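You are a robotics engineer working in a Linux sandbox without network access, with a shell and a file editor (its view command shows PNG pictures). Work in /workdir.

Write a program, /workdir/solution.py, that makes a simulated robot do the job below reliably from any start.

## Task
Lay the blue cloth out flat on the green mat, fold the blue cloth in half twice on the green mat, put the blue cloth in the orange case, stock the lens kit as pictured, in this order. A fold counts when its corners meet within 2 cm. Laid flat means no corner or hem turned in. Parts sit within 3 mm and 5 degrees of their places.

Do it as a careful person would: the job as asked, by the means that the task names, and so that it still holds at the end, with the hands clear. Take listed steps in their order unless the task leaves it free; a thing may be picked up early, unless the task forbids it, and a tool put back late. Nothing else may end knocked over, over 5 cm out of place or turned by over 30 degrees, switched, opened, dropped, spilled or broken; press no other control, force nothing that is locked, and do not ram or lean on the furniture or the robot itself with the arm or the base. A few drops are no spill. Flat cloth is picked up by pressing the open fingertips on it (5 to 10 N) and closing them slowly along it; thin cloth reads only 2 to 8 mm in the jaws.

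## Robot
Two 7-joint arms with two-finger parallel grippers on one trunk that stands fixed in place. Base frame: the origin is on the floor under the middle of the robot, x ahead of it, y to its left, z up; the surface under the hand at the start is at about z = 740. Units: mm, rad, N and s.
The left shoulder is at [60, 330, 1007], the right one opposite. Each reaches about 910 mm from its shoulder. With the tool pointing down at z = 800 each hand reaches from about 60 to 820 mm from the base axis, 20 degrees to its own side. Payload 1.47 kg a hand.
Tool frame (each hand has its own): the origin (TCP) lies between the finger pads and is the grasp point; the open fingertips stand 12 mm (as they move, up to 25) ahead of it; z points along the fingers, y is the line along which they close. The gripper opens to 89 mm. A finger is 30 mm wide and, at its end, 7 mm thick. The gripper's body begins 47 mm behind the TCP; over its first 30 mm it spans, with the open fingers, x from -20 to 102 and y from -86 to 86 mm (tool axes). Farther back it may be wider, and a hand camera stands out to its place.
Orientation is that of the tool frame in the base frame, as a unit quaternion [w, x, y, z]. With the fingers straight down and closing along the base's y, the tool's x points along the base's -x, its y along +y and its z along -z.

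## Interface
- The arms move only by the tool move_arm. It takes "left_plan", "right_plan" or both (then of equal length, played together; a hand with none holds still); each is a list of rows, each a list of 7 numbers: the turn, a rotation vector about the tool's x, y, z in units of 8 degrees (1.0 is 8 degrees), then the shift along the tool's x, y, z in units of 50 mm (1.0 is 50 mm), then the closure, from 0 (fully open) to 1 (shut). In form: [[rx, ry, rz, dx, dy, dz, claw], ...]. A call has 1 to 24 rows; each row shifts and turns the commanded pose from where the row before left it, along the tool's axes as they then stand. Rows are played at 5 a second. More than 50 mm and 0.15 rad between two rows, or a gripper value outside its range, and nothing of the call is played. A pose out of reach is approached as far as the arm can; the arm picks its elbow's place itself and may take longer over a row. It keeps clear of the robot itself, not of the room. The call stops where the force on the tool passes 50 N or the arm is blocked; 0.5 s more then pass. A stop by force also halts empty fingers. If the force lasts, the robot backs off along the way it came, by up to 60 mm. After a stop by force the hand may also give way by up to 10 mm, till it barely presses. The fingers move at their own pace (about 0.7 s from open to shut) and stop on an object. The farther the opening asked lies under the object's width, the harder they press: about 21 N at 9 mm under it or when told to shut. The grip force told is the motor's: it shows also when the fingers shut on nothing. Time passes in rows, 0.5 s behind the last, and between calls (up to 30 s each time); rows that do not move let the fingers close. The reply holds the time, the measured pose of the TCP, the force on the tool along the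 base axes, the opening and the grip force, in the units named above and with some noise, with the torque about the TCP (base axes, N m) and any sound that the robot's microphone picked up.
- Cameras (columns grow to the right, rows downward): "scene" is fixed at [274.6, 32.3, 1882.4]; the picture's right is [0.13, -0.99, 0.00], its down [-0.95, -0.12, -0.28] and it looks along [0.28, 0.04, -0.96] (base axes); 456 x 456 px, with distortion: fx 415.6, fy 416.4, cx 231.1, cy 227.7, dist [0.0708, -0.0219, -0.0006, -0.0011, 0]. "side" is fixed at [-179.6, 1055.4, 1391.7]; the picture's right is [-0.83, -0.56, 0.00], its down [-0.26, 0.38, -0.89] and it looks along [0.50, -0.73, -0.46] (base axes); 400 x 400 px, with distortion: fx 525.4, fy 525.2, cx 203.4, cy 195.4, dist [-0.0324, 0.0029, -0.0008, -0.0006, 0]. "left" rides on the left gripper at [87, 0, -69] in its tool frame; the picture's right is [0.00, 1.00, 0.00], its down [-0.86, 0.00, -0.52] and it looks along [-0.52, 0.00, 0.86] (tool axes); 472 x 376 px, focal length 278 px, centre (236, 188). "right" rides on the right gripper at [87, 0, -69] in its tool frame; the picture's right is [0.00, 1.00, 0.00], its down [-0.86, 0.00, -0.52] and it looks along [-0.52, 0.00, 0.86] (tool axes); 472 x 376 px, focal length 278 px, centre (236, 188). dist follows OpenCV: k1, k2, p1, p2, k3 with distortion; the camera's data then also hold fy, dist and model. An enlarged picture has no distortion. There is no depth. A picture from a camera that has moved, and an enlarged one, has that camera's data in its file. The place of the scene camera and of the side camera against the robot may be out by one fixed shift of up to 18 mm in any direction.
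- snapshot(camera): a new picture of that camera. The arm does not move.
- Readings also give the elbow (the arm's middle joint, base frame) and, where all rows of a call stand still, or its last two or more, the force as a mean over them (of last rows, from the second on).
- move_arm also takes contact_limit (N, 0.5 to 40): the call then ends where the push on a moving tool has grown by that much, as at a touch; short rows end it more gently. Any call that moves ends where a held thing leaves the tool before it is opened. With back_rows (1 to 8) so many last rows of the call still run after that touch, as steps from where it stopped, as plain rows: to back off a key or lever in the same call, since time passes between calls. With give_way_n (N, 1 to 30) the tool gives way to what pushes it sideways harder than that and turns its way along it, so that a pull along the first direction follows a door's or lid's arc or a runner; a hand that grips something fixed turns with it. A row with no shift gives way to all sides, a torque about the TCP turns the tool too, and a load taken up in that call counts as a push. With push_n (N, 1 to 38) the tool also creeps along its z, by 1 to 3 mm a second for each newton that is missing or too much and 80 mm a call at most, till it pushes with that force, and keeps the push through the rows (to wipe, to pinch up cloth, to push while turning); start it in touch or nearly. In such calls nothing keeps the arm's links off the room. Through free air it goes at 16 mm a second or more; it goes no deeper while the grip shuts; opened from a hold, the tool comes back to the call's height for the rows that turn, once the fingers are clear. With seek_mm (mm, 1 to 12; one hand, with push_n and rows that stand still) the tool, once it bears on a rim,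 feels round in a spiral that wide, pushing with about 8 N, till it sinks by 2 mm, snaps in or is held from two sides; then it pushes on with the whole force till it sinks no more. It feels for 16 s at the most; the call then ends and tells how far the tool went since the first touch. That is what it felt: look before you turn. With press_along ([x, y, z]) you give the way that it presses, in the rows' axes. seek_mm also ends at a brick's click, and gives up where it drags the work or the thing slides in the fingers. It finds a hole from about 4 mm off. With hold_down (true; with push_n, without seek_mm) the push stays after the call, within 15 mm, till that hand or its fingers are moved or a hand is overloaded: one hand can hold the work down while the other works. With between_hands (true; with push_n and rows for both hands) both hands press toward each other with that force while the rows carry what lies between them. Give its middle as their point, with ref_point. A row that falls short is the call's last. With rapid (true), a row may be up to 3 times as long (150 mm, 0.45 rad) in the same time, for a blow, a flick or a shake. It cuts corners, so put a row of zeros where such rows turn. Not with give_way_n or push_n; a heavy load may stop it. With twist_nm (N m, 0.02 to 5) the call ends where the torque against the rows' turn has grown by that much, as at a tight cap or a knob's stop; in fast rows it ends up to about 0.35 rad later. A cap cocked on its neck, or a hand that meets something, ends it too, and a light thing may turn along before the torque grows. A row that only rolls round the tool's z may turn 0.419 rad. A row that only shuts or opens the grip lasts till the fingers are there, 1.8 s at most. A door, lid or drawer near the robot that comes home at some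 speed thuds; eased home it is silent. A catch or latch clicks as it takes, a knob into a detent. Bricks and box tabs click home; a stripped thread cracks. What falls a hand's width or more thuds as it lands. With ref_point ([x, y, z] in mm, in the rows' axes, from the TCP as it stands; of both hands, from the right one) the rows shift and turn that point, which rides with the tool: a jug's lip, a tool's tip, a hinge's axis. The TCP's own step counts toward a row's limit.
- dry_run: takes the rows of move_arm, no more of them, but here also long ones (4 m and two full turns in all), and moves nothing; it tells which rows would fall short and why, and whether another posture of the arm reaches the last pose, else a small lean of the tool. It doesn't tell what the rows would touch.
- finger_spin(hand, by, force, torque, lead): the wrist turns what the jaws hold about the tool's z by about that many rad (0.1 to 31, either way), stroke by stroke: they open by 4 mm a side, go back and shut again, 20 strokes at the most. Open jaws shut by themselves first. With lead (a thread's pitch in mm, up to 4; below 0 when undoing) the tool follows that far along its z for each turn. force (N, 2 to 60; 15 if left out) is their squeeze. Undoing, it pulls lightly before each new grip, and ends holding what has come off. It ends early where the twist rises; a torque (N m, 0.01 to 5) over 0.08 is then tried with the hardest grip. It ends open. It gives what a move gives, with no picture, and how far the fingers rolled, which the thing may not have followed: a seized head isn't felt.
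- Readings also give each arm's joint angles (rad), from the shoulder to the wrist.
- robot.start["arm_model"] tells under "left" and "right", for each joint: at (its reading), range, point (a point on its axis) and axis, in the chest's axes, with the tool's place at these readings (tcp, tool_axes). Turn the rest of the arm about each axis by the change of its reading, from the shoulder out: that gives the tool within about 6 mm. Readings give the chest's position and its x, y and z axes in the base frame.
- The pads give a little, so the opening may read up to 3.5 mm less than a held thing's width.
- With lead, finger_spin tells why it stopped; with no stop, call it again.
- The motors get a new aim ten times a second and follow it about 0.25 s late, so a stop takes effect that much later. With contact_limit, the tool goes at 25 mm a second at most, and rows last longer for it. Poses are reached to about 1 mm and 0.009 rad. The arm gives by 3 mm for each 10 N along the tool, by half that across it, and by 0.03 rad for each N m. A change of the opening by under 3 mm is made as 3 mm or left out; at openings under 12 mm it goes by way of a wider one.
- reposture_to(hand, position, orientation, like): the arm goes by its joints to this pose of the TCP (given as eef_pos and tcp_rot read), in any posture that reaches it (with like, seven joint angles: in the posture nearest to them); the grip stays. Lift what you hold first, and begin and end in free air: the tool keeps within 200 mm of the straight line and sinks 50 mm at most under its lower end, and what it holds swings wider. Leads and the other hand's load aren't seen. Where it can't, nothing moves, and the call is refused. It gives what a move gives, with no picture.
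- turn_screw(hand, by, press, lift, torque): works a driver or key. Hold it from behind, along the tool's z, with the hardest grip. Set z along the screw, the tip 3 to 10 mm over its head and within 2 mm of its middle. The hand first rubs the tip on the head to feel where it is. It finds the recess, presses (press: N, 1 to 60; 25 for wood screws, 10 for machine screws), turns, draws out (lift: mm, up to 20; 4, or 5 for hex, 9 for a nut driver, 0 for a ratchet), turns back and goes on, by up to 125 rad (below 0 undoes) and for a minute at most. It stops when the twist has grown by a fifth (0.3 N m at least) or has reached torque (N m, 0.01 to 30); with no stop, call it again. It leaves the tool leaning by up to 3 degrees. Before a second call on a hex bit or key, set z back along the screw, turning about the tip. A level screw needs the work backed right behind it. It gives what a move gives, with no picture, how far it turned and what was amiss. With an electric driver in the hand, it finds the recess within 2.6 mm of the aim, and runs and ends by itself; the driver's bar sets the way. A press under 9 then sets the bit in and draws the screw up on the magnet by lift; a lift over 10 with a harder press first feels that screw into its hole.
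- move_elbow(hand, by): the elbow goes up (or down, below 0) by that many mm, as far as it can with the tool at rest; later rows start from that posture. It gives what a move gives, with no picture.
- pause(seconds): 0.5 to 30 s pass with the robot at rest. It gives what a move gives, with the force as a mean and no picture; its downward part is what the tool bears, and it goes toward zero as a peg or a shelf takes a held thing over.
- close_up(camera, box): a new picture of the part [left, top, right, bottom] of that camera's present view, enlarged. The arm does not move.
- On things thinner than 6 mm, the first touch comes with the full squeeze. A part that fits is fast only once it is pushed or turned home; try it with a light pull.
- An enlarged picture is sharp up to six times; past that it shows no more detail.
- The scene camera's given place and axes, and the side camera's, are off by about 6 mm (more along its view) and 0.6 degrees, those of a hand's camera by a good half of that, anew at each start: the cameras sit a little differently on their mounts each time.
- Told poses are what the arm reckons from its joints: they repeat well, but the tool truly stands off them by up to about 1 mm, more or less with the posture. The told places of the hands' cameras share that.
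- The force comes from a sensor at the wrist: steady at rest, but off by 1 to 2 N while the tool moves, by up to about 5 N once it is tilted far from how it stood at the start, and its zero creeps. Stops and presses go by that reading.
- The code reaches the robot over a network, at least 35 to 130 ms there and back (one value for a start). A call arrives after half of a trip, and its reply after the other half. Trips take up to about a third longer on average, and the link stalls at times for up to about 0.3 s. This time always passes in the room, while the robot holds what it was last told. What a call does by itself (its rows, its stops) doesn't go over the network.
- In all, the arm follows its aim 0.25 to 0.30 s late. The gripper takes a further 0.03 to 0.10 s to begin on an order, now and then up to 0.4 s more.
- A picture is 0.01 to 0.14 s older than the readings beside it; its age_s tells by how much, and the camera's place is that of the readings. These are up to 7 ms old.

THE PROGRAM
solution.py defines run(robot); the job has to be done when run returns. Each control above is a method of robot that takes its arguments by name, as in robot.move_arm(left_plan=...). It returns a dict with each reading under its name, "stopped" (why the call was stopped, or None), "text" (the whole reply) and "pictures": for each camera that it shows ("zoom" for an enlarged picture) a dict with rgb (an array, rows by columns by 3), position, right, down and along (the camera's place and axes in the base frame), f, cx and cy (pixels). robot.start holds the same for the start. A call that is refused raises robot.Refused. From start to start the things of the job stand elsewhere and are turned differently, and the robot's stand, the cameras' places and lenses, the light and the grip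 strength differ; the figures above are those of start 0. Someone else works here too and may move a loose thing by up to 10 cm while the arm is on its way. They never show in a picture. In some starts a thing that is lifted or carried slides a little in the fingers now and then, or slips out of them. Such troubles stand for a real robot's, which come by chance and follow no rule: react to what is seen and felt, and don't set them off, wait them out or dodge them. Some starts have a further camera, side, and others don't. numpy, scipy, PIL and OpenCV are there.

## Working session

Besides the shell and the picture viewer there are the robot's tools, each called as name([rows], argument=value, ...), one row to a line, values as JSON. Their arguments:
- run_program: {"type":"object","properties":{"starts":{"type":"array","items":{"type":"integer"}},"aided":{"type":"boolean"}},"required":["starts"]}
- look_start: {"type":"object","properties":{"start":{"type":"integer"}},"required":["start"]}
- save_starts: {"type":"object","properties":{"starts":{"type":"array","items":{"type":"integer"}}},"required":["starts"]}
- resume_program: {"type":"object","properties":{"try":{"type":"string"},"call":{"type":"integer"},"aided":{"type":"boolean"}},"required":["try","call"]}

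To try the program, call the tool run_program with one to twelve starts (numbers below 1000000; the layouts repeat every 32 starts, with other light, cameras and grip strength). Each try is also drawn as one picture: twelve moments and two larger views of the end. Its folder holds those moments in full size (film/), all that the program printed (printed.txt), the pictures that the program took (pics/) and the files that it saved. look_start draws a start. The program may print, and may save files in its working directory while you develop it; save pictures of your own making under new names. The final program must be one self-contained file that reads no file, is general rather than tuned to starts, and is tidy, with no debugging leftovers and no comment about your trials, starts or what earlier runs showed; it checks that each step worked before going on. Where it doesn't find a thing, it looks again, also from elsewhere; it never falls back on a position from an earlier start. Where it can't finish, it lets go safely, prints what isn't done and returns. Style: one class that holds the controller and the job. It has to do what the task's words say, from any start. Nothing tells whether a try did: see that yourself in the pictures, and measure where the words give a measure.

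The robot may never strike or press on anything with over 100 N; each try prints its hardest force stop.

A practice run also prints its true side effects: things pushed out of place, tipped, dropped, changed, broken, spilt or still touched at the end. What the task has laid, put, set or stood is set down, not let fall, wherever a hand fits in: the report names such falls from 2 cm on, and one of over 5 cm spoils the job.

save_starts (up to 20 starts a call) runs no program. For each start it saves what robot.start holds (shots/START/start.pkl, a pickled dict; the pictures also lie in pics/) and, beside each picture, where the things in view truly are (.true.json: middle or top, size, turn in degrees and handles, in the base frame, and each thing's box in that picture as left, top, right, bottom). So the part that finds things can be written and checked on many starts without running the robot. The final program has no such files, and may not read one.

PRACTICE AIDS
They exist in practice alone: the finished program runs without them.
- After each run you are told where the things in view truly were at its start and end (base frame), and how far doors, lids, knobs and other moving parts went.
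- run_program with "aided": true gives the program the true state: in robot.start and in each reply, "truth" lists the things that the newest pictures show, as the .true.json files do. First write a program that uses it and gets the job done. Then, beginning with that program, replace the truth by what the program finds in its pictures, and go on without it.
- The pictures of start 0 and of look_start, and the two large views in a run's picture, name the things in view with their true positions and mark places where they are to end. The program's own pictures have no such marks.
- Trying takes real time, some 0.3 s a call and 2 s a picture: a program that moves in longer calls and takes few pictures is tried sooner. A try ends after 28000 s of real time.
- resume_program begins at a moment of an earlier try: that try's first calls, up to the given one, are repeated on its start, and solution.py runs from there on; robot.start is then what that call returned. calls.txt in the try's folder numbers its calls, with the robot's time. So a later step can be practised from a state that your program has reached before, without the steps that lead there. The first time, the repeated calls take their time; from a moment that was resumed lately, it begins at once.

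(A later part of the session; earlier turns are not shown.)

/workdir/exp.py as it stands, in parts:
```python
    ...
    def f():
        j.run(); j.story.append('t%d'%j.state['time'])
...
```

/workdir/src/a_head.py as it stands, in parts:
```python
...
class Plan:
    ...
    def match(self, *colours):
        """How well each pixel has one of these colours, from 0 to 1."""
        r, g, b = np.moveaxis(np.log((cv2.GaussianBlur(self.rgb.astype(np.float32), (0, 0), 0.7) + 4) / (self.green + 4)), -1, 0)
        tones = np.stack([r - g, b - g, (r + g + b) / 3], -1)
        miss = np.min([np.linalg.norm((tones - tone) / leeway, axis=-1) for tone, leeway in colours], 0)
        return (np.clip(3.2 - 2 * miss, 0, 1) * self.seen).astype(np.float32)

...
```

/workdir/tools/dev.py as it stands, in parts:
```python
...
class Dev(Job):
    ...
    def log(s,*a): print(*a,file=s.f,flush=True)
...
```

View /workdir/view/a.png

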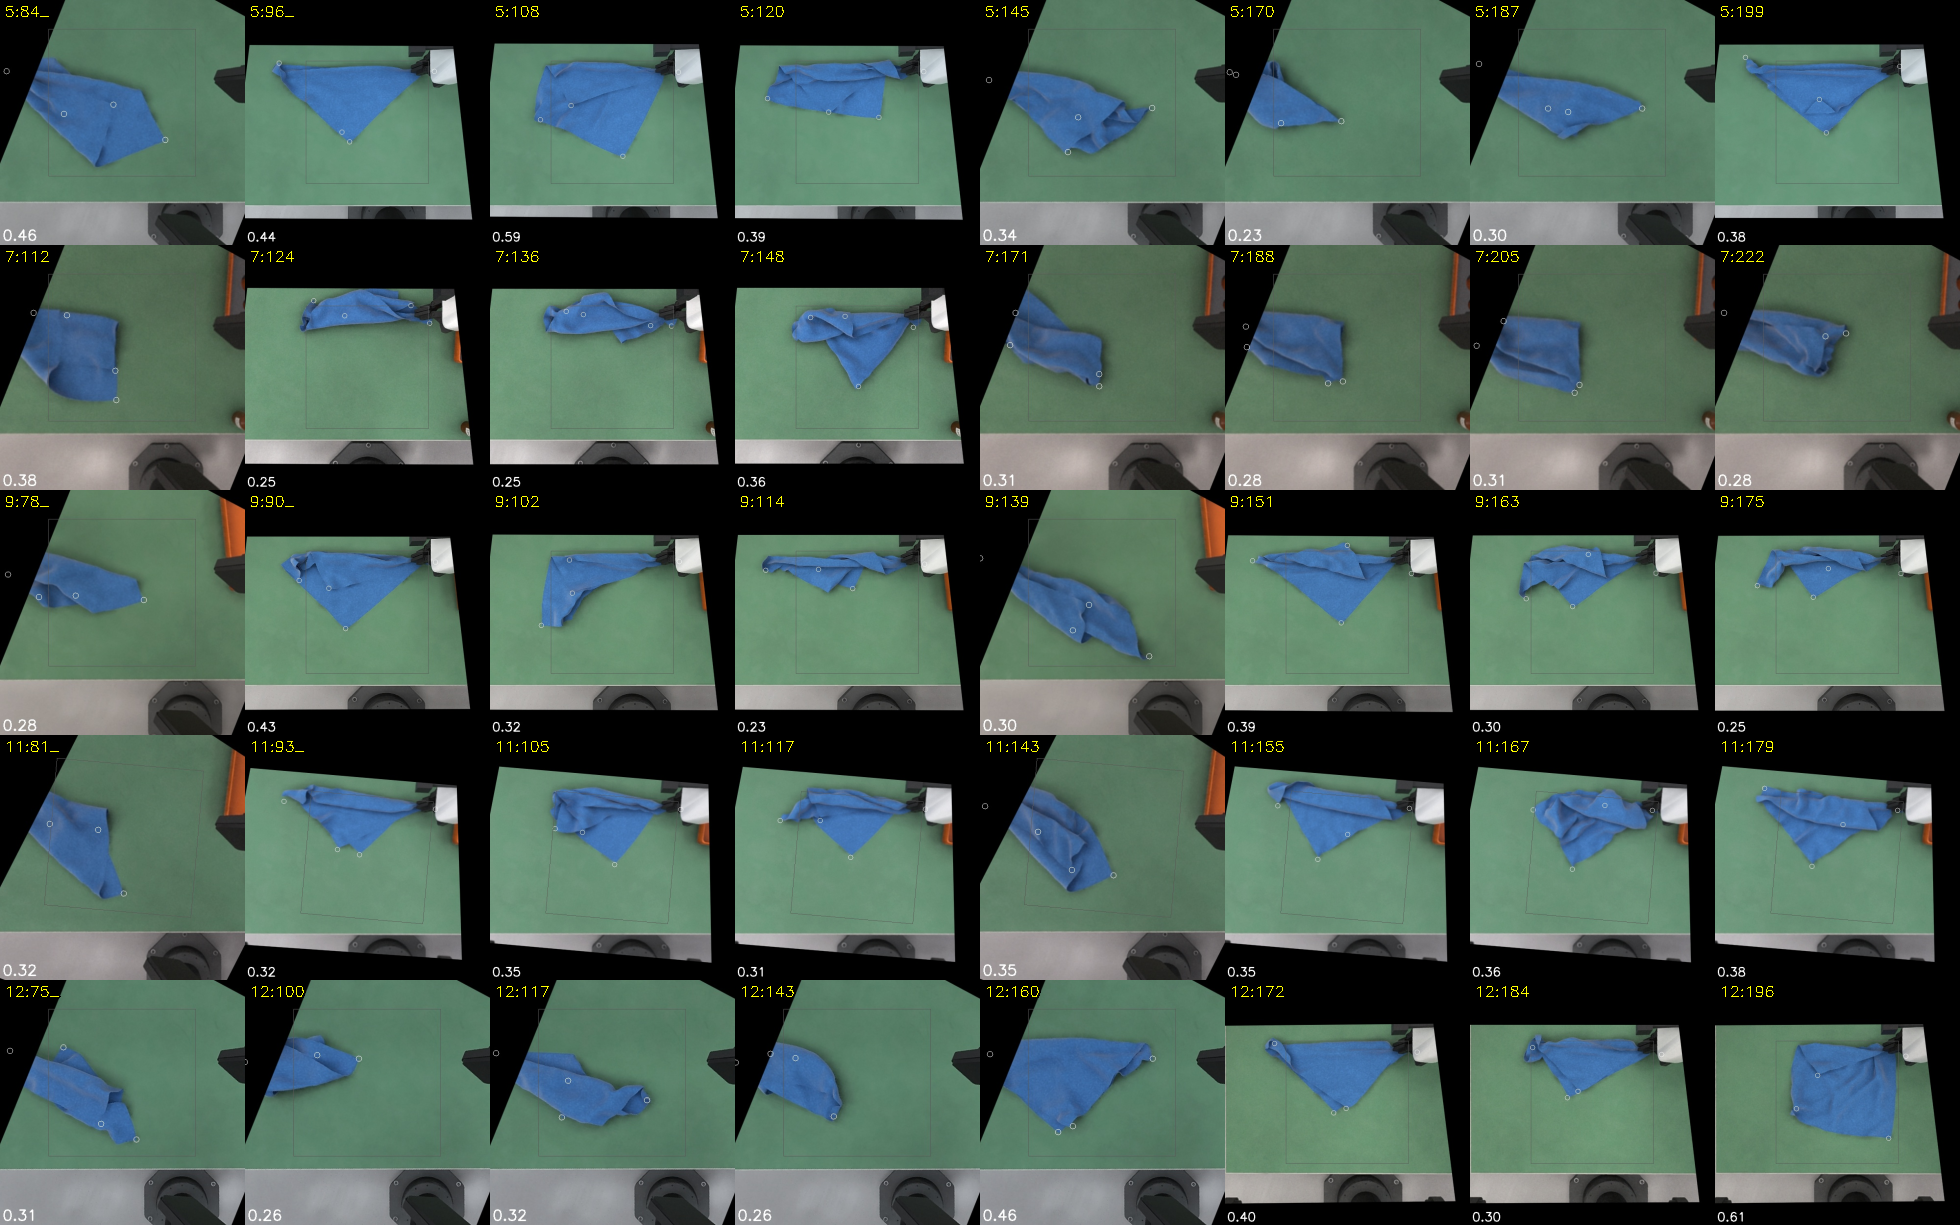

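```bash
cd /workdir && cat > tools/maps.py <<'P'
import sys,glob,re,json,ast,pickle
sys.path.insert(0,'/workdir/tools'); from mont import *
exec(open('/workdir/src/a_head.py').read()); exec(open('/workdir/src/b_cloth.py').read())
def looks(run,pat='unfurl',kind='close_up'):
    "yield (n, picture, true corners)"
    lines=open(run+'/log.txt').read().split('\n'); pics=sorted(f for f in glob.glob(run+'/pics/*.png') if not f.split('/')[-1].startswith('000'))
    calls=[(int(l.split()[0]),l) for l in lines if re.match(r'\d+ (close_up|snapshot)',l)]
    want={int(f.split('/')[-1].split('_')[1]) for f in glob.glob(run+'/v*.jpg') if pat in f}
    return calls,pics,want
P
python3 - <<'P'
exec(open('/workdir/tools/maps.py').read())
c,p,w=looks('runs/085_start9'); print(len(c),len(p),p[:12],[x[0] for x in c[:12]],sorted(w)); print(open(p[-1][:-4]+'.json').read()[:600])
P
sed -n 1,3p runs/085_start9/calls.txt; sed -n 88,92p runs/085_start9/calls.txt | cut -c1-200
```

```text
24 24 ['runs/085_start9/pics/006_left.png', 'runs/085_start9/pics/011_right.png', 'runs/085_start9/pics/016_left.png', 'runs/085_start9/pics/021_right.png', 'runs/085_start9/pics/025_right.png', 'runs/085_start9/pics/029_right.png', 'runs/085_start9/pics/031_zoom.png', 'runs/085_start9/pics/046_right.png', 'runs/085_start9/pics/048_zoom.png', 'runs/085_start9/pics/071_zoom.png', 'runs/085_start9/pics/085_zoom.png', 'runs/085_start9/pics/099_right.png'] [5, 9, 13, 17, 20, 23, 25, 37, 39, 56, 67, 78] [78, 90, 102, 114, 139, 151, 163, 175, 200, 212, 225]
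{"position": [565.7, 204.3, 1261.5], "right": [-0.004, -1.0, 0.0024], "down": [-0.977, 0.0045, 0.2129], "along": [-0.2129, -0.0015, -0.977], "f": 432.4, "cx": 236.0, "cy": 291.9, "age_s": 0.037}
1 3.7 s reposture_to
2 6.8 s reposture_to
3 9.4 s move_arm
88 190.2 s move_arm
89 191.3 s pause
90 191.4 s close_up
91 197.5 s move_arm
92 199.9 s move_arm
```

```bash
cd /workdir; ls; wc -l src/*.py tools/*.py exp.py; cat tools/mk.sh; cat exp.py
```

```text
exp.py
pics
runs
shots
solution.py
src
src_077
start0
tools
view
   317 src/a_head.py
   156 src/b_cloth.py
   126 src/c_kit.py
   152 src/e_job.py
   157 src/f_look.py
   169 src/g_parts.py
   256 src/h_cloth.py
   180 src/i_fold.py
   111 tools/base.py
    11 tools/data.py
   106 tools/dev.py
    44 tools/exp_book_edge.py
    37 tools/exp_collect.py
    27 tools/exp_drop.py
    21 tools/exp_edgegrab.py
    17 tools/exp_fold1_edge.py
    15 tools/exp_fold1_over.py
    23 tools/exp_fold2_drape.py
    20 tools/exp_kit.py
    28 tools/exp_tab.py
    20 tools/kin.py
    27 tools/layouts.py
    63 tools/lib.py
     9 tools/maps.py
    19 tools/mont.py
   168 tools/old_lib.py
    53 tools/t_bundle.py
     8 tools/t_c.py
     8 tools/t_case.py
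    33 tools/t_col.py
    27 tools/t_finger.py
    22 tools/t_hole.py
    16 tools/t_kit.py
    25 tools/t_plan.py
    13 tools/t_r.py
    25 tools/t_room.py
    20 tools/t_slide.py
    10 tools/t_work.py
    17 tools/vis.py
     6 exp.py
  2562 total
#!/bin/bash
cd /workdir; cat src/[a-y]_*.py tools/dev.py tools/lib.py ${1:-exp.py} > solution.py; python3 -c "import ast;ast.parse(open('solution.py').read())"
def run(robot):
    j=dev(robot); j.goes=12; j.stock=lambda:None
    def f():
        j.run(); j.story.append('t%d'%j.state['time'])
    j.limit=520
    guarded(j,f)
```

```bash
cd /workdir; cat src/a_head.py
```

```text
"""Lay the cloth flat, fold it twice, put it in the case and stock the lens kit.

Lengths are in mm and angles in degrees, in the robot's base frame. A hand's pose is the array
[x, y, z, yaw, tilt, roll]: yaw is the bearing of the tool's x axis (the camera's side), tilt leans
the fingers toward that side, and roll leans them to the left of it.
"""
from dataclasses import dataclass

import cv2
import numpy as np
from scipy.interpolate import CubicHermiteSpline
from scipy.ndimage import gaussian_filter1d, map_coordinates
from scipy.optimize import least_squares
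from scipy.spatial import KDTree
from scipy.spatial.transform import Rotation

HANDS = ("left", "right")
SIDE = {"left": 1, "right": -1}
SHOULDER = {"left": np.array([60.0, 330.0, 1007.0]), "right": np.array([60.0, -330.0, 1007.0])}
CAMERA_IN_TOOL = np.array([87.0, 0.0, -69.0])
CAMERA_AXES = Rotation.from_euler("ZX", [90, -31.2], degrees=True).as_matrix()
FULL_OPENING = 89.0
TABLE = 740.0
CLOTH_SIDE = 300.0
TRAIL = 114.0
NEAR, FAR = -1, 1


class Trouble(Exception):
    """A step did not work out."""


# ---------------------------------------------------------------------------------- geometry

def unit(v):
    return np.asarray(v, float) / np.linalg.norm(v)


def heading(angle):
    return np.array([np.cos(np.radians(angle)), np.sin(np.radians(angle))])


def bearing(v):
    return float(np.degrees(np.arctan2(v[1], v[0])))


def nearest(angle, target, period=360.0):
    """The angle that is equivalent to `angle` and nearest to `target`."""
    return target + (angle - target + period / 2) % period - period / 2


def perp(v):
    return np.array([-v[1], v[0]])


def dist(a, b):
    return float(np.linalg.norm(np.asarray(a)[:2] - np.asarray(b)[:2]))


def gaps(points, others):
    """The distance from each point to the nearest of the others."""
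    return KDTree(others).query(points)[0]


def grid(middle, spans, steps):
    axes = [m + np.arange(-span, span + step / 2, step) for m, span, step in zip(middle, spans, steps)]
    return np.stack(np.meshgrid(*axes), -1).reshape(-1, len(axes))


def border(polygon, count):
    """That many points along each side of a polygon."""
    return np.concatenate([np.linspace(a, b, count, endpoint=False) for a, b in zip(polygon, np.roll(polygon, -1, 0))])


@dataclass
class Frame:
    """A place on the table with a direction."""
    centre: np.ndarray
    angle: float

    @property
    def ahead(self):
        return heading(self.angle)

    @property
    def left(self):
        return heading(self.angle + 90)

    def at(self, ahead, left):
        return self.centre + np.multiply.outer(ahead, self.ahead) + np.multiply.outer(left, self.left)

    def local(self, points):
        return (np.asarray(points, float)[..., :2] - self.centre) @ np.column_stack([self.ahead, self.left])

    def corners(self, ahead, left):
        return np.array([self.at(i * ahead, j * left) for i, j in ((-1, -1), (1, -1), (1, 1), (-1, 1))])

    def outside(self, points, ahead, left):
        """How far points lie outside a rectangle round this place; below zero they lie inside."""
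        beyond = np.abs(self.local(points)) - [ahead, left]
        return np.linalg.norm(np.maximum(beyond, 0), axis=-1) + np.minimum(beyond.max(-1), 0)


def trailing(start, goal):
    """The places through which a hitch takes what trails behind it from one place to another without a skid."""
    tails = [place.at(-TRAIL, 0) for place in (start, goal)]
    track = CubicHermiteSpline([0, 1], tails, [0.8 * dist(*tails) * place.ahead for place in (start, goal)])
    places = [start]
    for share in np.linspace(0, 1, 400):
        angle = nearest(bearing(track(share, 1)), places[-1].angle)
        place = Frame(track(share) + TRAIL * heading(angle), angle)
        if dist(place.centre, places[-1].centre) > 11 or share == 1:
            places.append(place)
    return places


def azimuth(hand, point):
    return bearing(np.asarray(point)[:2] - SHOULDER[hand][:2])


def tool_axes(yaw, tilt, roll=0.0):
    return Rotation.from_euler("ZXY", [yaw, roll, -tilt], degrees=True).as_matrix() * [1, -1, -1]


def tool_angles(axes):
    yaw, roll, pitch = Rotation.from_matrix(axes * [1, -1, -1]).as_euler("ZXY", degrees=True)
    return yaw, -pitch, roll


def tip_in_tool(tilt):
    """Where the shut fingertips pinch: a leaning finger stands on its heel."""
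    return np.array([-12.0 * np.clip(tilt / 8.0, -1, 1), 0.0, 25.0])


def tip_pose(point, height, yaw, tilt=0.0, roll=0.0):
    """The pose that puts the shut fingertips `height` above a point of the table."""
    tip = np.array([point[0], point[1], TABLE + height])
    return np.array([*(tip - tool_axes(yaw, tilt, roll) @ tip_in_tool(tilt)), yaw, tilt, roll])


def grip_pose(point, height, yaw, tilt):
    """The pose that puts the middle of the pads `height` above a point of the table."""
    return np.array([*([point[0], point[1], TABLE + height] - 13.0 * tool_axes(yaw, tilt)[:, 2]), yaw, tilt, 0.0])


def rolled_pose(point, height, facing, lean, turn):
    """The pose for shut fingertips that lean toward `facing` and are rolled about themselves by `turn`."""
    axes = tool_axes(facing, lean) @ Rotation.from_euler("z", -turn, degrees=True).as_matrix()
    return np.array([*([point[0], point[1], TABLE + height] - 25.0 * axes[:, 2]), *tool_angles(axes)])


def lifted(pose, height):
    return pose + [0, 0, height, 0, 0, 0]


def tip_of(pose):
    return pose[:3] + tool_axes(*pose[3:]) @ tip_in_tool(pose[4])


def camera_pose(point, height, yaw, tilt):
    """The pose that puts the hand's camera `height` above a point of the table."""
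    eye = np.array([point[0], point[1], TABLE + height])
    return np.array([*(eye - tool_axes(yaw, tilt) @ CAMERA_IN_TOOL), yaw, tilt, 0.0])


def reach_margin(hand, pose):
    """How much farther the arm could stretch at this pose."""
    z = tool_axes(*pose[3:])[:, 2]
    flange = pose[:3] - 247.0 * z - SHOULDER[hand]
    along = flange @ z
    return 649.0 - np.hypot(np.linalg.norm(flange - along * z) - 76.0, along)


def within_reach(hand, pose):
    """A pose with the same fingertips, leant away from the shoulder if the reach asks for it."""
    tip, outward = tip_of(pose), heading(azimuth(hand, pose) - pose[3])
    for _ in range(14):
        if reach_margin(hand, pose) > 10:
            break
        pose = tip_pose(tip, tip[2] - TABLE, pose[3], *(pose[4:] + 2 * outward))
    return pose


# ---------------------------------------------------------------------------------- pictures

class View:
    """A picture with its camera.

    `mount` is the camera's true shift and turn from its told place, in its own axes, and `green`
    is the colour in which it sees the mat.
    """

    def __init__(self, picture, mount=np.zeros(6), green=np.full(3, 128.0)):
        self.rgb, self.green = picture["rgb"], green
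        axes = Rotation.from_matrix(np.column_stack([picture["right"], picture["down"], picture["along"]]))
        self.eye = picture["position"] + axes.apply(mount[:3])
        self.axes = (axes * Rotation.from_rotvec(mount[3:], degrees=True)).as_matrix()
        self.focal = float(picture["f"])
        self.centre = np.array([picture["cx"], picture["cy"]], float) - 0.5

    def project(self, points):
        local = (np.asarray(points, float) - self.eye) @ self.axes
        return local[..., :2] / np.maximum(local[..., 2:], 1.0) * self.focal + self.centre

    def on_level(self, pixels, z):
        """Where the rays through these pixels meet the level z."""
        flat = (np.asarray(pixels, float) - self.centre) / self.focal
        rays = np.concatenate([flat, np.ones_like(flat[..., :1])], -1) @ self.axes.T
        return self.eye[:2] + rays[..., :2] * (z - self.eye[2]) / np.minimum(rays[..., 2:], -1e-3)

    def shows(self, pixels):
        return ((pixels >= 1) & (pixels <= np.array(self.rgb.shape[1::-1]) - 2)).all(-1)

    def plan(self, middle, half, z=TABLE + 1, step=1.0):
        """The picture redrawn as a map of the level z."""
        origin = np.round(np.asarray(middle)[:2] - half)
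        xs, ys = (o + np.arange(0, 2 * h, step) for o, h in zip(origin, np.broadcast_to(half, 2)))
        x, y = np.meshgrid(xs, ys)
        pixels = self.project(np.stack([x, y, np.full_like(x, z)], -1)).astype(np.float32)
        rgb = cv2.remap(self.rgb, pixels[..., 0], pixels[..., 1], cv2.INTER_LINEAR)
        return Plan(rgb, self.shows(pixels), origin, step, self.green)

    def likeliest(self, outlines):
        """The index of the outline whose strokes have most contrast across them."""
        middles, normals = crossings(self.project(outlines))
        light = np.log(cv2.GaussianBlur(self.rgb.astype(np.float32), (0, 0), 0.8) + 8)
        contrast = np.abs(sample(light, middles + 3 * normals) - sample(light, middles - 3 * normals)).mean(-1)
        return np.argmax(np.minimum(contrast, 0.7).mean(1))

    def fit(self, outline, guess, spread, reaches):
        """Adjust the parameters of an outline till its strokes lie on edges of the picture.

        Returns the parameters and the share of the strokes in view that found an edge.
        """
        image, found = cv2.GaussianBlur(self.rgb.astype(np.float32), (0, 0), 0.8), np.array(guess, float)
        for reach in reaches:
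            middles, normals = crossings(self.project(outline(found)))
            offsets = np.arange(-reach, reach + 0.1, 0.125)
            probes = middles[:, None] + offsets[:, None] * normals[:, None]
            change = np.linalg.norm(sample(image, probes + normals[:, None]) - sample(image, probes - normals[:, None]), axis=2)
            best = np.argmax(gaussian_filter1d(change, 3, axis=1) * (1 - 0.3 * (offsets / reach) ** 2), 1)
            edges, seen = middles + offsets[best, None] * normals, self.shows(middles)
            weights = seen * np.clip(change.max(1) / 12 - 0.3, 0, 1)

            def misses(parameters):
                return ((self.project(outline(parameters)).mean(1) - edges) * normals).sum(1)

            found = least_squares(lambda parameters: np.r_[weights * misses(parameters) / (reach / 5), (parameters - guess) / spread],
                                  found, loss="cauchy", x_scale=spread).x
        return found, ((np.abs(misses(found)) < reach / 2) & (weights > 0.2)).sum() / max(seen.sum(), 1)


def sample(image, pixels):
    """The picture's values at pixels of any shape."""
    layers = np.moveaxis(np.atleast_3d(image), -1, 0)
    return np.stack([map_coordinates(layer, [pixels[..., 1], pixels[..., 0]], order=1, mode="nearest") for layer in layers], -1)


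def strokes(points):
    return np.stack([points[:-1], points[1:]], 1)


def crossings(ends):
    """The middles of strokes in a picture, and the directions across them."""
    normals = (ends[..., 1, :] - ends[..., 0, :]) @ [[0, 1], [-1, 0]]
    return ends.mean(-2), normals / np.linalg.norm(normals, axis=-1, keepdims=True)


def circle(centre, z, radius, count=48):
    rim = np.asarray(centre)[:2] + radius * heading(np.linspace(0, 360, count + 1)).T
    return np.column_stack([rim, np.full(count + 1, z)])


@dataclass
class Plan:
    """A map of a level: columns run along x and rows along y."""
    rgb: np.ndarray
    seen: np.ndarray
    origin: np.ndarray
    step: float
    green: np.ndarray

    def match(self, *colours):
        """How well each pixel has one of these colours, from 0 to 1."""
        r, g, b = np.moveaxis(np.log((cv2.GaussianBlur(self.rgb.astype(np.float32), (0, 0), 0.7) + 4) / (self.green + 4)), -1, 0)
        tones = np.stack([r - g, b - g, (r + g + b) / 3], -1)
        miss = np.min([np.linalg.norm((tones - tone) / leeway, axis=-1) for tone, leeway in colours], 0)
        return (np.clip(3.2 - 2 * miss, 0, 1) * self.seen).astype(np.float32)

    def mean_round(self, layer, outer, inner=-1.0):
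        """The mean of a layer over a disc or a ring round each pixel."""
        span = np.arange(-int(outer / self.step), int(outer / self.step) + 1) * self.step
        radius = np.hypot(*np.meshgrid(span, span))
        kernel = ((radius <= outer) & (radius > inner)).astype(np.float32)
        return cv2.filter2D(layer, -1, kernel / kernel.sum())

    def patches(self, mask, least):
        """The connected patches of a mask that cover at least that area, largest first."""
        count, labels, stats, _ = cv2.connectedComponentsWithStats(mask.astype(np.uint8))
        return [labels == label for label in 1 + np.argsort(-stats[1:, 4]) if stats[label, 4] * self.step ** 2 >= least]

    def points(self, mask):
        return self.world(np.argwhere(mask)[:, ::-1])

    def inside(self, polygon):
        corners = np.round(self.pixels(polygon)).astype(np.int32)
        return cv2.fillPoly(np.zeros(self.seen.shape, np.uint8), [corners], 1) > 0

    def world(self, pixels):
        return self.origin + self.step * np.asarray(pixels, float)

    def pixels(self, points):
        return (np.asarray(points, float)[..., :2] - self.origin) / self.step

    def sample(self, layer, points):
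        at = np.round(self.pixels(points)).astype(int)
        return layer[np.clip(at[..., 1], 0, layer.shape[0] - 1), np.clip(at[..., 0], 0, layer.shape[1] - 1)]
```

```bash
cd /workdir; cat src/b_cloth.py
```

```text
# ---------------------------------------------------------------------------------- the cloth

@dataclass
class Corner:
    """A sharp turn of the cloth's outline, with the two straight runs that leave it."""
    point: np.ndarray
    edges: np.ndarray
    lengths: np.ndarray
    angle: float
    blunt: float
    clean: float

    @property
    def inward(self):
        return unit(self.edges.sum(0))

    @property
    def doubt(self):
        """Near zero for a true corner that lies flat and free."""
        return (max(abs(self.angle - 92) - 4, 0) / 12 + max(self.blunt - 2.5, 0) / 2
                + max(55 - self.lengths.min(), 0) / 25 + max(65 - self.clean, 0) / 25)


class Cloth:
    """The blue cloth as it shows on a map of the table."""

    def __init__(self, plan):
        self.plan = plan
        r, g, b = np.moveaxis(cv2.GaussianBlur(plan.rgb.astype(np.float32), (0, 0), 0.8 / plan.step) + 2, -1, 0)
        blueness = (b - g) / (b + g)
        blue = (blueness > 0.07) & ((b - r) / (b + r) > 0.15) & plan.seen
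        count, labels, stats, _ = cv2.connectedComponentsWithStats(blue.astype(np.uint8))
        if count < 2 or stats[1:, 4].max() * plan.step ** 2 < 1500:
            raise Trouble("the cloth is not in view")
        body = (labels == 1 + np.argmax(stats[1:, 4])).astype(np.uint8)
        contour = max(cv2.findContours(body, cv2.RETR_EXTERNAL, cv2.CHAIN_APPROX_NONE)[0], key=len)
        self.mask = cv2.drawContours(np.zeros_like(body), [contour], -1, 1, -1)
        self.area = float(self.mask.sum()) * plan.step ** 2
        self.centre = plan.world(np.argwhere(self.mask).mean(0)[::-1])
        self.cut_off = bool((cv2.dilate(self.mask, np.ones((5, 5), np.uint8), borderValue=0).astype(bool)
                             & ~np.pad(plan.seen[1:-1, 1:-1], 1)).any())
        self.outline = self._resample(plan.world(contour[:, 0]))
        self.creases = self._creases(np.log(b), np.log(r))
        self.corners = sorted(self._corners(), key=lambda corner: corner.doubt)

    @staticmethod
    def _resample(points):
        """The outline anticlockwise, one point to the millimetre."""
        points = gaussian_filter1d(points, 1.0, axis=0, mode="wrap")
        if cv2.contourArea(points.astype(np.float32), True) < 0:
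            points = points[::-1]
        closed = np.vstack([points, points[:1]])
        run = np.r_[0, np.cumsum(np.linalg.norm(np.diff(closed, axis=0), axis=1))]
        return np.column_stack([np.interp(np.arange(run[-1]), run, closed[:, i]) for i in (0, 1)])

    def _creases(self, *channels):
        """Where shading or a hem shows that the cloth is not one smooth layer."""
        step = self.plan.step
        inner = (cv2.distanceTransform(self.mask, cv2.DIST_L2, 3) * step > 3.5).astype(np.float32)

        def blur(layer, sigma):
            weight = cv2.GaussianBlur(inner, (0, 0), sigma / step)
            return cv2.GaussianBlur(layer * inner, (0, 0), sigma / step) / np.maximum(weight, 1e-3)

        blue, red = channels
        shade = np.abs(blur(blue, 1.8) - blur(blue, 9.0)) / 0.055
        sheen = np.abs(blur(red - blue, 1.8) - blur(red - blue, 9.0)) / 0.09
        return (np.maximum(shade, sheen) > 1) & (inner > 0)

    def _straight_run(self, index, way):
        """The line along which the outline leaves a point, and how far it keeps to it."""
        points = self.outline[(index + way * np.arange(330)) % len(self.outline)]
        length = 22
        while True:
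            part = points[4:length]
            middle = part.mean(0)
            along = np.linalg.svd(part - middle, full_matrices=False)[2][0]
            along *= np.sign(along @ (part[-1] - part[0]))
            ahead = points[length:length + 6]
            if len(ahead) < 6 or np.abs((ahead - middle) @ perp(along)).max() > 2.0 + length / 100:
                return middle, along, length
            length += 4

    def _corners(self):
        line, span = self.outline, 12
        back, ahead = np.roll(line, span, 0) - line, np.roll(line, -span, 0) - line
        turn = np.degrees(np.arctan2(ahead[:, 0] * back[:, 1] - ahead[:, 1] * back[:, 0], (back * ahead).sum(1))) % 360
        sharpest = np.min([np.roll(turn, k) for k in range(-span, span + 1)], 0)
        creases = self.plan.world(np.argwhere(self.creases)[:, ::-1])
        for index in np.flatnonzero((turn == sharpest) & (turn < 135)):
            (p, a, length_a), (q, b, length_b) = self._straight_run(index, 1), self._straight_run(index, -1)
            angle = np.degrees(np.arccos(np.clip(a @ b, -1, 1)))
            if not 30 < angle < 150:
                continue
            point = p + a * np.linalg.solve(np.column_stack([a, -b]), q - p)[0]
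            radii = np.sort(np.linalg.norm(creases - point, axis=1))
            enough = int(25 / self.plan.step ** 2)
            clean = radii[enough] if len(radii) > enough else CLOTH_SIDE
            blunt = np.linalg.norm(line - point, axis=1).min()
            if blunt > 8:
                point = line[index]
            yield Corner(point, np.array([a, b]), np.array([length_a, length_b], float), angle, blunt, clean)

    def along_outline(self, point, length=0):
        """The outline's point at that distance round from `point`, and the inward normal there."""
        line = self.outline
        index = np.argmin(np.linalg.norm(line - point, axis=1)) + int(length)
        return line[index % len(line)], perp(unit(line[(index + 12) % len(line)] - line[(index - 12) % len(line)]))

    def inner_points(self):
        """Points all over the cloth, and how far each lies inside its outline."""
        points = self.plan.points(self.mask)[::7]
        return points, self.plan.sample(cv2.distanceTransform(self.mask, cv2.DIST_L2, 5), points) * self.plan.step

    def box(self):
        """The corners, anticlockwise, of the smallest rectangle round the cloth."""
        corners = cv2.boxPoints(cv2.minAreaRect(self.outline.astype(np.float32))).astype(float)
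        return corners if cv2.contourArea(corners.astype(np.float32), True) > 0 else corners[::-1]

    def frame(self, angle):
        """The middle of the cloth's box, facing along the side that is nearest to that angle."""
        box = self.box()
        return Frame(box.mean(0), nearest(bearing(box[1] - box[0]), angle, 90))

    def farthest(self, direction):
        return self.outline[np.argmax(self.outline @ direction)]

    def edge(self, frame, axis, sign, across):
        """Where the outline crosses an axis of a frame on one side, that far off the axis."""
        local = frame.local(self.outline)
        reach = sign * local[np.abs(local[:, 1 - axis] - across) < 14, axis]
        if len(reach) < 10:
            raise Trouble("the cloth does not lie where it did")
        return sign * float(np.median(reach[reach > reach.max() - 10]))

    def side_corners(self, square, side):
        """For each hand, the corner at its end of the near or the far side."""
        return {hand: self.farthest(side * square.ahead + left * square.left) for hand, left in SIDE.items()}

    def is_spread(self):
        return self.area > 0.73 * CLOTH_SIDE ** 2

    def offers_hem(self, angle, side):
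        """Whether the cloth lies open enough to show a whole straight hem along its near or far side."""
        ends = self.side_corners(self.frame(angle), side).values()
        return self.area > 0.44 * CLOTH_SIDE ** 2 and dist(*ends) > 265 and gaps(np.linspace(*ends), self.outline).max() < 18

    def is_folded(self, folds, leeway=0):
        """Whether the cloth fills the rectangle, and no more, that it has when flat or folded that often."""
        box = self.box()
        sides = np.sort([dist(box[0], box[1]), dist(box[1], box[2])])
        least, most = (((290, 290), (320, 320)), ((138, 285), (165, 315)), ((135, 135), (175, 175)))[folds]
        return (not self.cut_off and (least < sides).all() and (sides < most).all()
                and gaps(border(box, 30), self.outline).max() < (14, 20, 40)[folds] + leeway)
```

```bash
cd /workdir; cat src/c_kit.py src/e_job.py
```

```text
# ---------------------------------------------------------------------------------- the kit

# Colours against that of the mat: the logarithms of red/green, blue/green and brightness, and their leeway.
GREEN = (0.0, 0.0, -0.1), (0.10, 0.10, 0.6)
BLUE = (-0.19, 0.62, -0.2), (0.2, 0.22, 0.8)
ORANGE = (0.97, -0.38, -0.2), (0.2, 0.28, 0.5)
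GREY = (0.29, 0.26, -0.2), (0.1, 0.08, 0.35)
WHITE = (0.32, 0.20, 0.62), (0.08, 0.06, 0.33)
CREAM = (0.33, 0.09, 0.58), (0.08, 0.06, 0.33)
GLASS = (0.15, 0.24, 0.48), (0.08, 0.07, 0.33)
TEAL = (-0.48, 0.23, -0.07), (0.22, 0.10, 0.33)
DARK_TEAL = (-0.5, 0.13, -0.7), (0.28, 0.13, 0.6)
BROWN = (0.48, -0.2, -0.9), (0.25, 0.22, 0.5)
YELLOW = (0.43, -0.8, -0.4), (0.14, 0.38, 0.6)
RED = (1.0, -0.03, -0.9), (0.3, 0.17, 0.5)
BLACK = (0.15, 0.1, -1.4), (0.2, 0.2, 0.4)

CASE_HALF = (140.0, 100.0)
CASE_FLOOR = 4.0
FOAM_TOP = 24.5
COMPARTMENT = -38.5
HOLE_ROW = 98.2
CARRY = 100.0


@dataclass(frozen=True)
class Part:
    """A round part that stands upright, and its hole in the foam."""
    name: str
    height: float
    radius: float
    top_radius: float
    grip_height: float
    top: tuple
    body: tuple
    hole: float
    hole_radius: float


PARTS = (Part("lens fluid bottle", 75.7, 16.0, 9.1, 42.0, WHITE, BROWN, 72.6, 17.0),
         Part("swab tube", 81.5, 13.5, 13.5, 72.0, WHITE, YELLOW, 33.6, 14.0),
         Part("tissue pot", 45.7, 19.5, 19.5, 41.0, TEAL, DARK_TEAL, -8.2, 20.0),
         Part("pen torch", 63.6, 9.5, 9.3, 55.0, CREAM, RED, -46.2, 9.9),
         Part("pocket microscope", 48.3, 12.5, 10.1, 42.0, GLASS, BLACK, -77.1, 11.4))


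def find_mount(picture):
    """How a hand's camera truly sits, from the outline of the open fingers; None if that does not show."""
    edges = [((15.3, 51.9, 8), (15.3, 51.9, -4)), ((15.3, 47.2, 10.3), (15.3, 50.9, 10.3)),
             ((11, 44.35, 10.45), (-11, 44.35, 10.45)), ((-14.15, 44.35, 6), (-14.15, 44.35, -18))]
    fingers = np.concatenate([strokes(np.linspace(*edge, 14) * [1, side, 1]) for edge in edges for side in (1, -1)])
    fingers, view = (fingers - CAMERA_IN_TOOL) @ CAMERA_AXES, View(picture)

    def outline(mount):
        return view.eye + (fingers - mount[:3]) @ Rotation.from_rotvec(mount[3:], degrees=True).as_matrix() @ view.axes.T

    shifts = grid([0, 0, 0], [13.5, 13.5, 12], [1.5, 1.5, 3])
    shift = shifts[view.likeliest(view.eye + (fingers[::3] - shifts[:, None, None]) @ view.axes.T)]
    mount, share = view.fit(outline, np.r_[shift, 0, 0, 0], np.repeat([5, 0.2], 3), (6, 4, 2.5, 2))
    return mount if share > 0.7 else None


def find_green(picture):
    """The colour in which a picture shows the mat; None if it shows too little of it."""
    pixels = picture["rgb"].reshape(-1, 3).astype(float)
    r, g, b = pixels.T
    mat = (g > 1.12 * r) & (g > 1.05 * b) & (g > 40)
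    return np.median(pixels[mat], 0) if mat.mean() > 0.08 else None


def find_part(view, part, middle, half, base=0.0):
    """Where a part stands in this view, on a level `base` above the table, and how sure that is."""
    step = 1.0 if np.max(half) < 200 else 1.5
    top = view.plan(middle, half, TABLE + base + part.height, step)
    foot = view.plan(middle, half, TABLE + base + 22, step)
    like_top = top.match(part.top)
    filled = top.mean_round(like_top, 0.8 * part.top_radius)
    body = np.clip(foot.mean_round(foot.match(part.body), part.radius + 2) / 0.2, 0, 1)
    score = filled * (1 + 0.5 * body) - top.mean_round(like_top, part.top_radius + 4, part.top_radius + 1)
    score = cv2.GaussianBlur(score, (0, 0), 1.0)
    return top.points(score == score.max())[0], float(score.max())


def fit_part(view, part, point, base=0.0):
    """The exact place of a part from the rim of its top; None if no such rim shows there."""
    scale = view.focal / np.linalg.norm(view.eye - [*point, TABLE + base + part.height])
    point, share = view.fit(lambda centre: strokes(circle(centre, TABLE + base + part.height, part.top_radius)),
                            point, np.full(2, 3.0), np.maximum(np.array([1.8, 1.2, 0.8]) * scale, 1.5))
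    return point if share > 0.45 else None


def find_case(view, middle, half):
    """The case's frame, with the foam at its front end, and how sure that is."""
    plan = view.plan(middle, np.add(half, 200), TABLE + FOAM_TOP, 1.5)
    orange, grey = plan.match(ORANGE), plan.match(GREY)
    holes = [np.concatenate([circle((HOLE_ROW, part.hole), 0, part.hole_radius + more, 5)[1:, :2] for part in PARTS]) for more in (-3, 3)]
    signs = [(orange, border(Frame(np.array([COMPARTMENT, 0]), 0).corners(93, 90), 7)),
             (-orange - grey / 2, border(Frame(np.zeros(2), 0).corners(*np.add(CASE_HALF, 5)), 7)),
             (grey - orange, grid([HOLE_ROW, 0], [33, 88], [66, 22])), (-grey / 2, holes[0]), (grey / 2, holes[1])]
    places, angles, step = grid(middle, np.broadcast_to(half, 2), (9, 9)), np.arange(-180, 180, 6), 9.0
    share = plan.sample(cv2.blur(orange, (130, 130)), places)
    places = places[share >= 0.25 * share.max()]
    for _ in range(3):
        scores = np.zeros((len(angles), len(places)))
        for layer, spots in signs:
            layers = cv2.GaussianBlur(np.dstack([layer, plan.seen.astype(np.float32)]), (0, 0), 0.7 + step / 4)
            for score, angle in zip(scores, angles):
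                total, seen = plan.sample(layers, places[:, None] + Frame(np.zeros(2), angle).at(*spots.T)).mean(1).T
                score += total / np.maximum(seen, 0.4)
        angle, place = np.unravel_index(np.argmax(scores), scores.shape)
        case, step = Frame(places[place], float(angles[angle])), step / 3
        places, angles = grid(case.centre, (5 * step, 5 * step), (step, step)), case.angle + np.arange(-5, 6) * step / 1.5
    return case, float(scores.max())


def fit_hole(view, part, point):
    """The exact place of a part's empty hole, from its rim and the edge of its floor; None if it does not show."""
    rim, floor = (strokes(circle((0, 0), TABLE + level, part.hole_radius)) for level in (FOAM_TOP, CASE_FLOOR))
    through = view.on_level(view.project(floor.mean(1) + [*point, 0]), TABLE + FOAM_TOP)
    edges = np.concatenate([rim, floor[np.linalg.norm(through - point, axis=1) < part.hole_radius - 2]])
    places = grid([*point, 0], [10, 10, 0], [0.8, 0.8, 1])
    guess = places[view.likeliest(edges + places[:, None, None]), :2]
    point, share = view.fit(lambda centre: edges + [*centre, 0], guess, np.full(2, 2.0), (5, 4))
    return point if share > 0.6 else None


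# ---------------------------------------------------------------------------------- the job

class Job:
    """Controls the two arms and does the job with them."""

    PARKED = {"left": np.array([400.0, 480.0, 1060.0, 20.0, 0.0, 0.0]), "right": np.array([380.0, -330.0, 1060.0, 20.0, 0.0, 0.0])}
    EASY_POSTURE = [0.0, -0.3, 0.0, 2.0, 0.0, 1.4, 0.0]
    PINCH_SPAN = 50.0
    TWO_LAYERS = 3.4
    HEM = 9.0
    TOE_LEAN = 33.0
    TOE_SPAN = 80.0
    SLANT = -16.0
    OVERHANG = 24.0
    BITE = 45.0

    def __init__(self, robot):
        self.robot = robot
        self.state = robot.start
        self.opening = {hand: FULL_OPENING for hand in HANDS}
        self.cameras, self.parts = {}, {}
        self.front = self.right_edge = self.left_edge = self.obstacles = None
        self.case = self.work = self.brink = self.cloth_place = self.spine_side = None
        self.shaking, self.goes = True, 45
        self.free_side = NEAR
        self.high, self.ending = 80, ((75, 80), (100, 50), (116, 14))
        self.chance = np.random.default_rng(0)

    # ------------------------------------------------------------------------------ moving

    def act(self, control, **arguments):
        reply = getattr(self.robot, control)(**arguments)
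        if "left_eef_pos" in reply:
            self.state = reply
        return reply

    def tell(self, text):
        print(text)

    def note(self, *things):
        pass

    def axes(self, hand):
        return Rotation.from_quat(np.roll(self.state[hand + "_tcp_rot"], -1)).as_matrix()

    def pose(self, hand):
        position, (yaw, tilt, roll) = self.state[hand + "_eef_pos"], tool_angles(self.axes(hand))
        return np.array([*position, nearest(yaw, azimuth(hand, position)), tilt, roll])

    def width(self, hand):
        return self.state[hand + "_width"]

    def row(self, hand, turn=(0, 0, 0), shift=(0, 0, 0)):
        closure = np.clip(1 - self.opening[hand] / FULL_OPENING, 0, 1)
        return [*map(float, np.divide(turn, np.radians(8))), *map(float, np.divide(shift, 50)), float(closure)]

    def play(self, rows, **options):
        """Play the hands' rows together; tell why they were stopped, if they were."""
        for first in range(0, len(next(iter(rows.values()))), 24):
            plans = {hand + "_plan": rows[hand][first:first + 24] for hand in rows}
            stopped = self.act("move_arm", **plans, **options)["stopped"]
            if stopped:
                return stopped
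        return None

    def travel(self, ways, step, **options):
        """Take the hands along straight lines through their lists of poses."""
        here = {hand: self.pose(hand) for hand in ways}
        last = {hand: (here[hand][:3], self.axes(hand)) for hand in ways}
        rows = {hand: [] for hand in ways}
        for goals in zip(*ways.values()):
            legs = {hand: goal - here[hand] for hand, goal in zip(ways, goals)}
            count = int(max(max(np.linalg.norm(leg[:3]) / step, np.linalg.norm(leg[3:]) / 7.5) for leg in legs.values())) + 1
            for hand, leg in legs.items():
                for pose in here[hand] + np.outer(np.arange(1, count + 1) / count, leg):
                    (position, axes), new_axes = last[hand], tool_axes(*pose[3:])
                    turn = Rotation.from_matrix(axes.T @ new_axes).as_rotvec()
                    rows[hand].append(self.row(hand, turn, axes.T @ (pose[:3] - position)))
                    last[hand] = pose[:3], new_axes
                here[hand] = here[hand] + leg
        return self.play(rows, **options)

    def move(self, step=45.0, within=15.0, **ways):
        """Move through free air, and make sure that the hands arrive."""
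        ways = {hand: np.atleast_2d(way) for hand, way in ways.items()}
        stopped = self.travel(ways, step)
        if stopped:
            raise Trouble(stopped)
        for hand, way in ways.items():
            if np.linalg.norm(self.pose(hand)[:3] - way[-1, :3]) > within:
                raise Trouble(f"the {hand} hand did not get to {way[-1, :3].round()}")

    def feel(self, hand, pose, force, step=10.0):
        """Move toward a pose until something pushes back; tell whether something did."""
        return self.travel({hand: [pose]}, step, contact_limit=force) is not None

    def raised(self, hand, height):
        """The hand's pose with its fingertips at least that high above the table."""
        return self.above(hand, self.pose(hand), height)

    @staticmethod
    def above(hand, pose, height):
        """A pose raised to at least that height, and leant outward if the reach asks for it."""
        return within_reach(hand, lifted(pose, max(TABLE + height - tip_of(pose)[2], 0)))

    def way_to(self, hand, pose, height=130.0):
        """Up, across and down to a pose."""
        return [self.raised(hand, height), self.above(hand, pose, height), pose]

    def set_jaws(self, **openings):
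        self.opening.update(openings)
        self.play({hand: [self.row(hand)] for hand in openings})

    def step_aside(self, hand):
        """Take a hand up and a little to its own side, as far as it gets."""
        self.travel({hand: [self.pose(hand) + [0, 40 * SIDE[hand], 40, 0, 0, 0]]}, 20)

    def wound_up(self, hand):
        """Whether the arm has worked its way into a posture in which a shoulder joint nears its end."""
        return np.abs(self.state[hand + "_joint angles"])[[0, 2]].max() > 1.8

    def park(self, *hands):
        for hand in hands:
            try:
                if dist(self.pose(hand), self.PARKED[hand]) > 20:
                    self.move(**{hand: self.way_to(hand, self.PARKED[hand])})
            except Trouble:
                self.take_easy_posture(hand)
            if self.wound_up(hand):
                self.take_easy_posture(hand)

    def take_easy_posture(self, hand):
        """Park an arm in a posture that leaves every joint room to move."""
        pose = self.PARKED[hand]
        orientation = np.roll(Rotation.from_matrix(tool_axes(*pose[3:])).as_quat(), 1)
        self.act("reposture_to", hand=hand, position=pose[:3].tolist(), orientation=orientation.tolist(),
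                 like=self.EASY_POSTURE)

    @staticmethod
    def lean_for(hand, yaw, *points, height=0.0):
        """The least tilt with which the hand reaches all these points, and the reach left over."""
        margins = {tilt: min(reach_margin(hand, tip_pose(point, height, yaw, tilt)) for point in points)
                   for tilt in (0, 10, 15, 20, 25, 30, 35, 40, -10, -15, -20)}
        tilt = next((tilt for tilt in margins if margins[tilt] >= 25), max(margins, key=margins.get))
        return tilt, margins[tilt]

    def reaching(self, hand, point, height, yaw):
        """The pose for the fingertips above a point, leaning as much as the reach asks for."""
        return tip_pose(point, height, yaw, self.lean_for(hand, yaw, point, height=height)[0])
```

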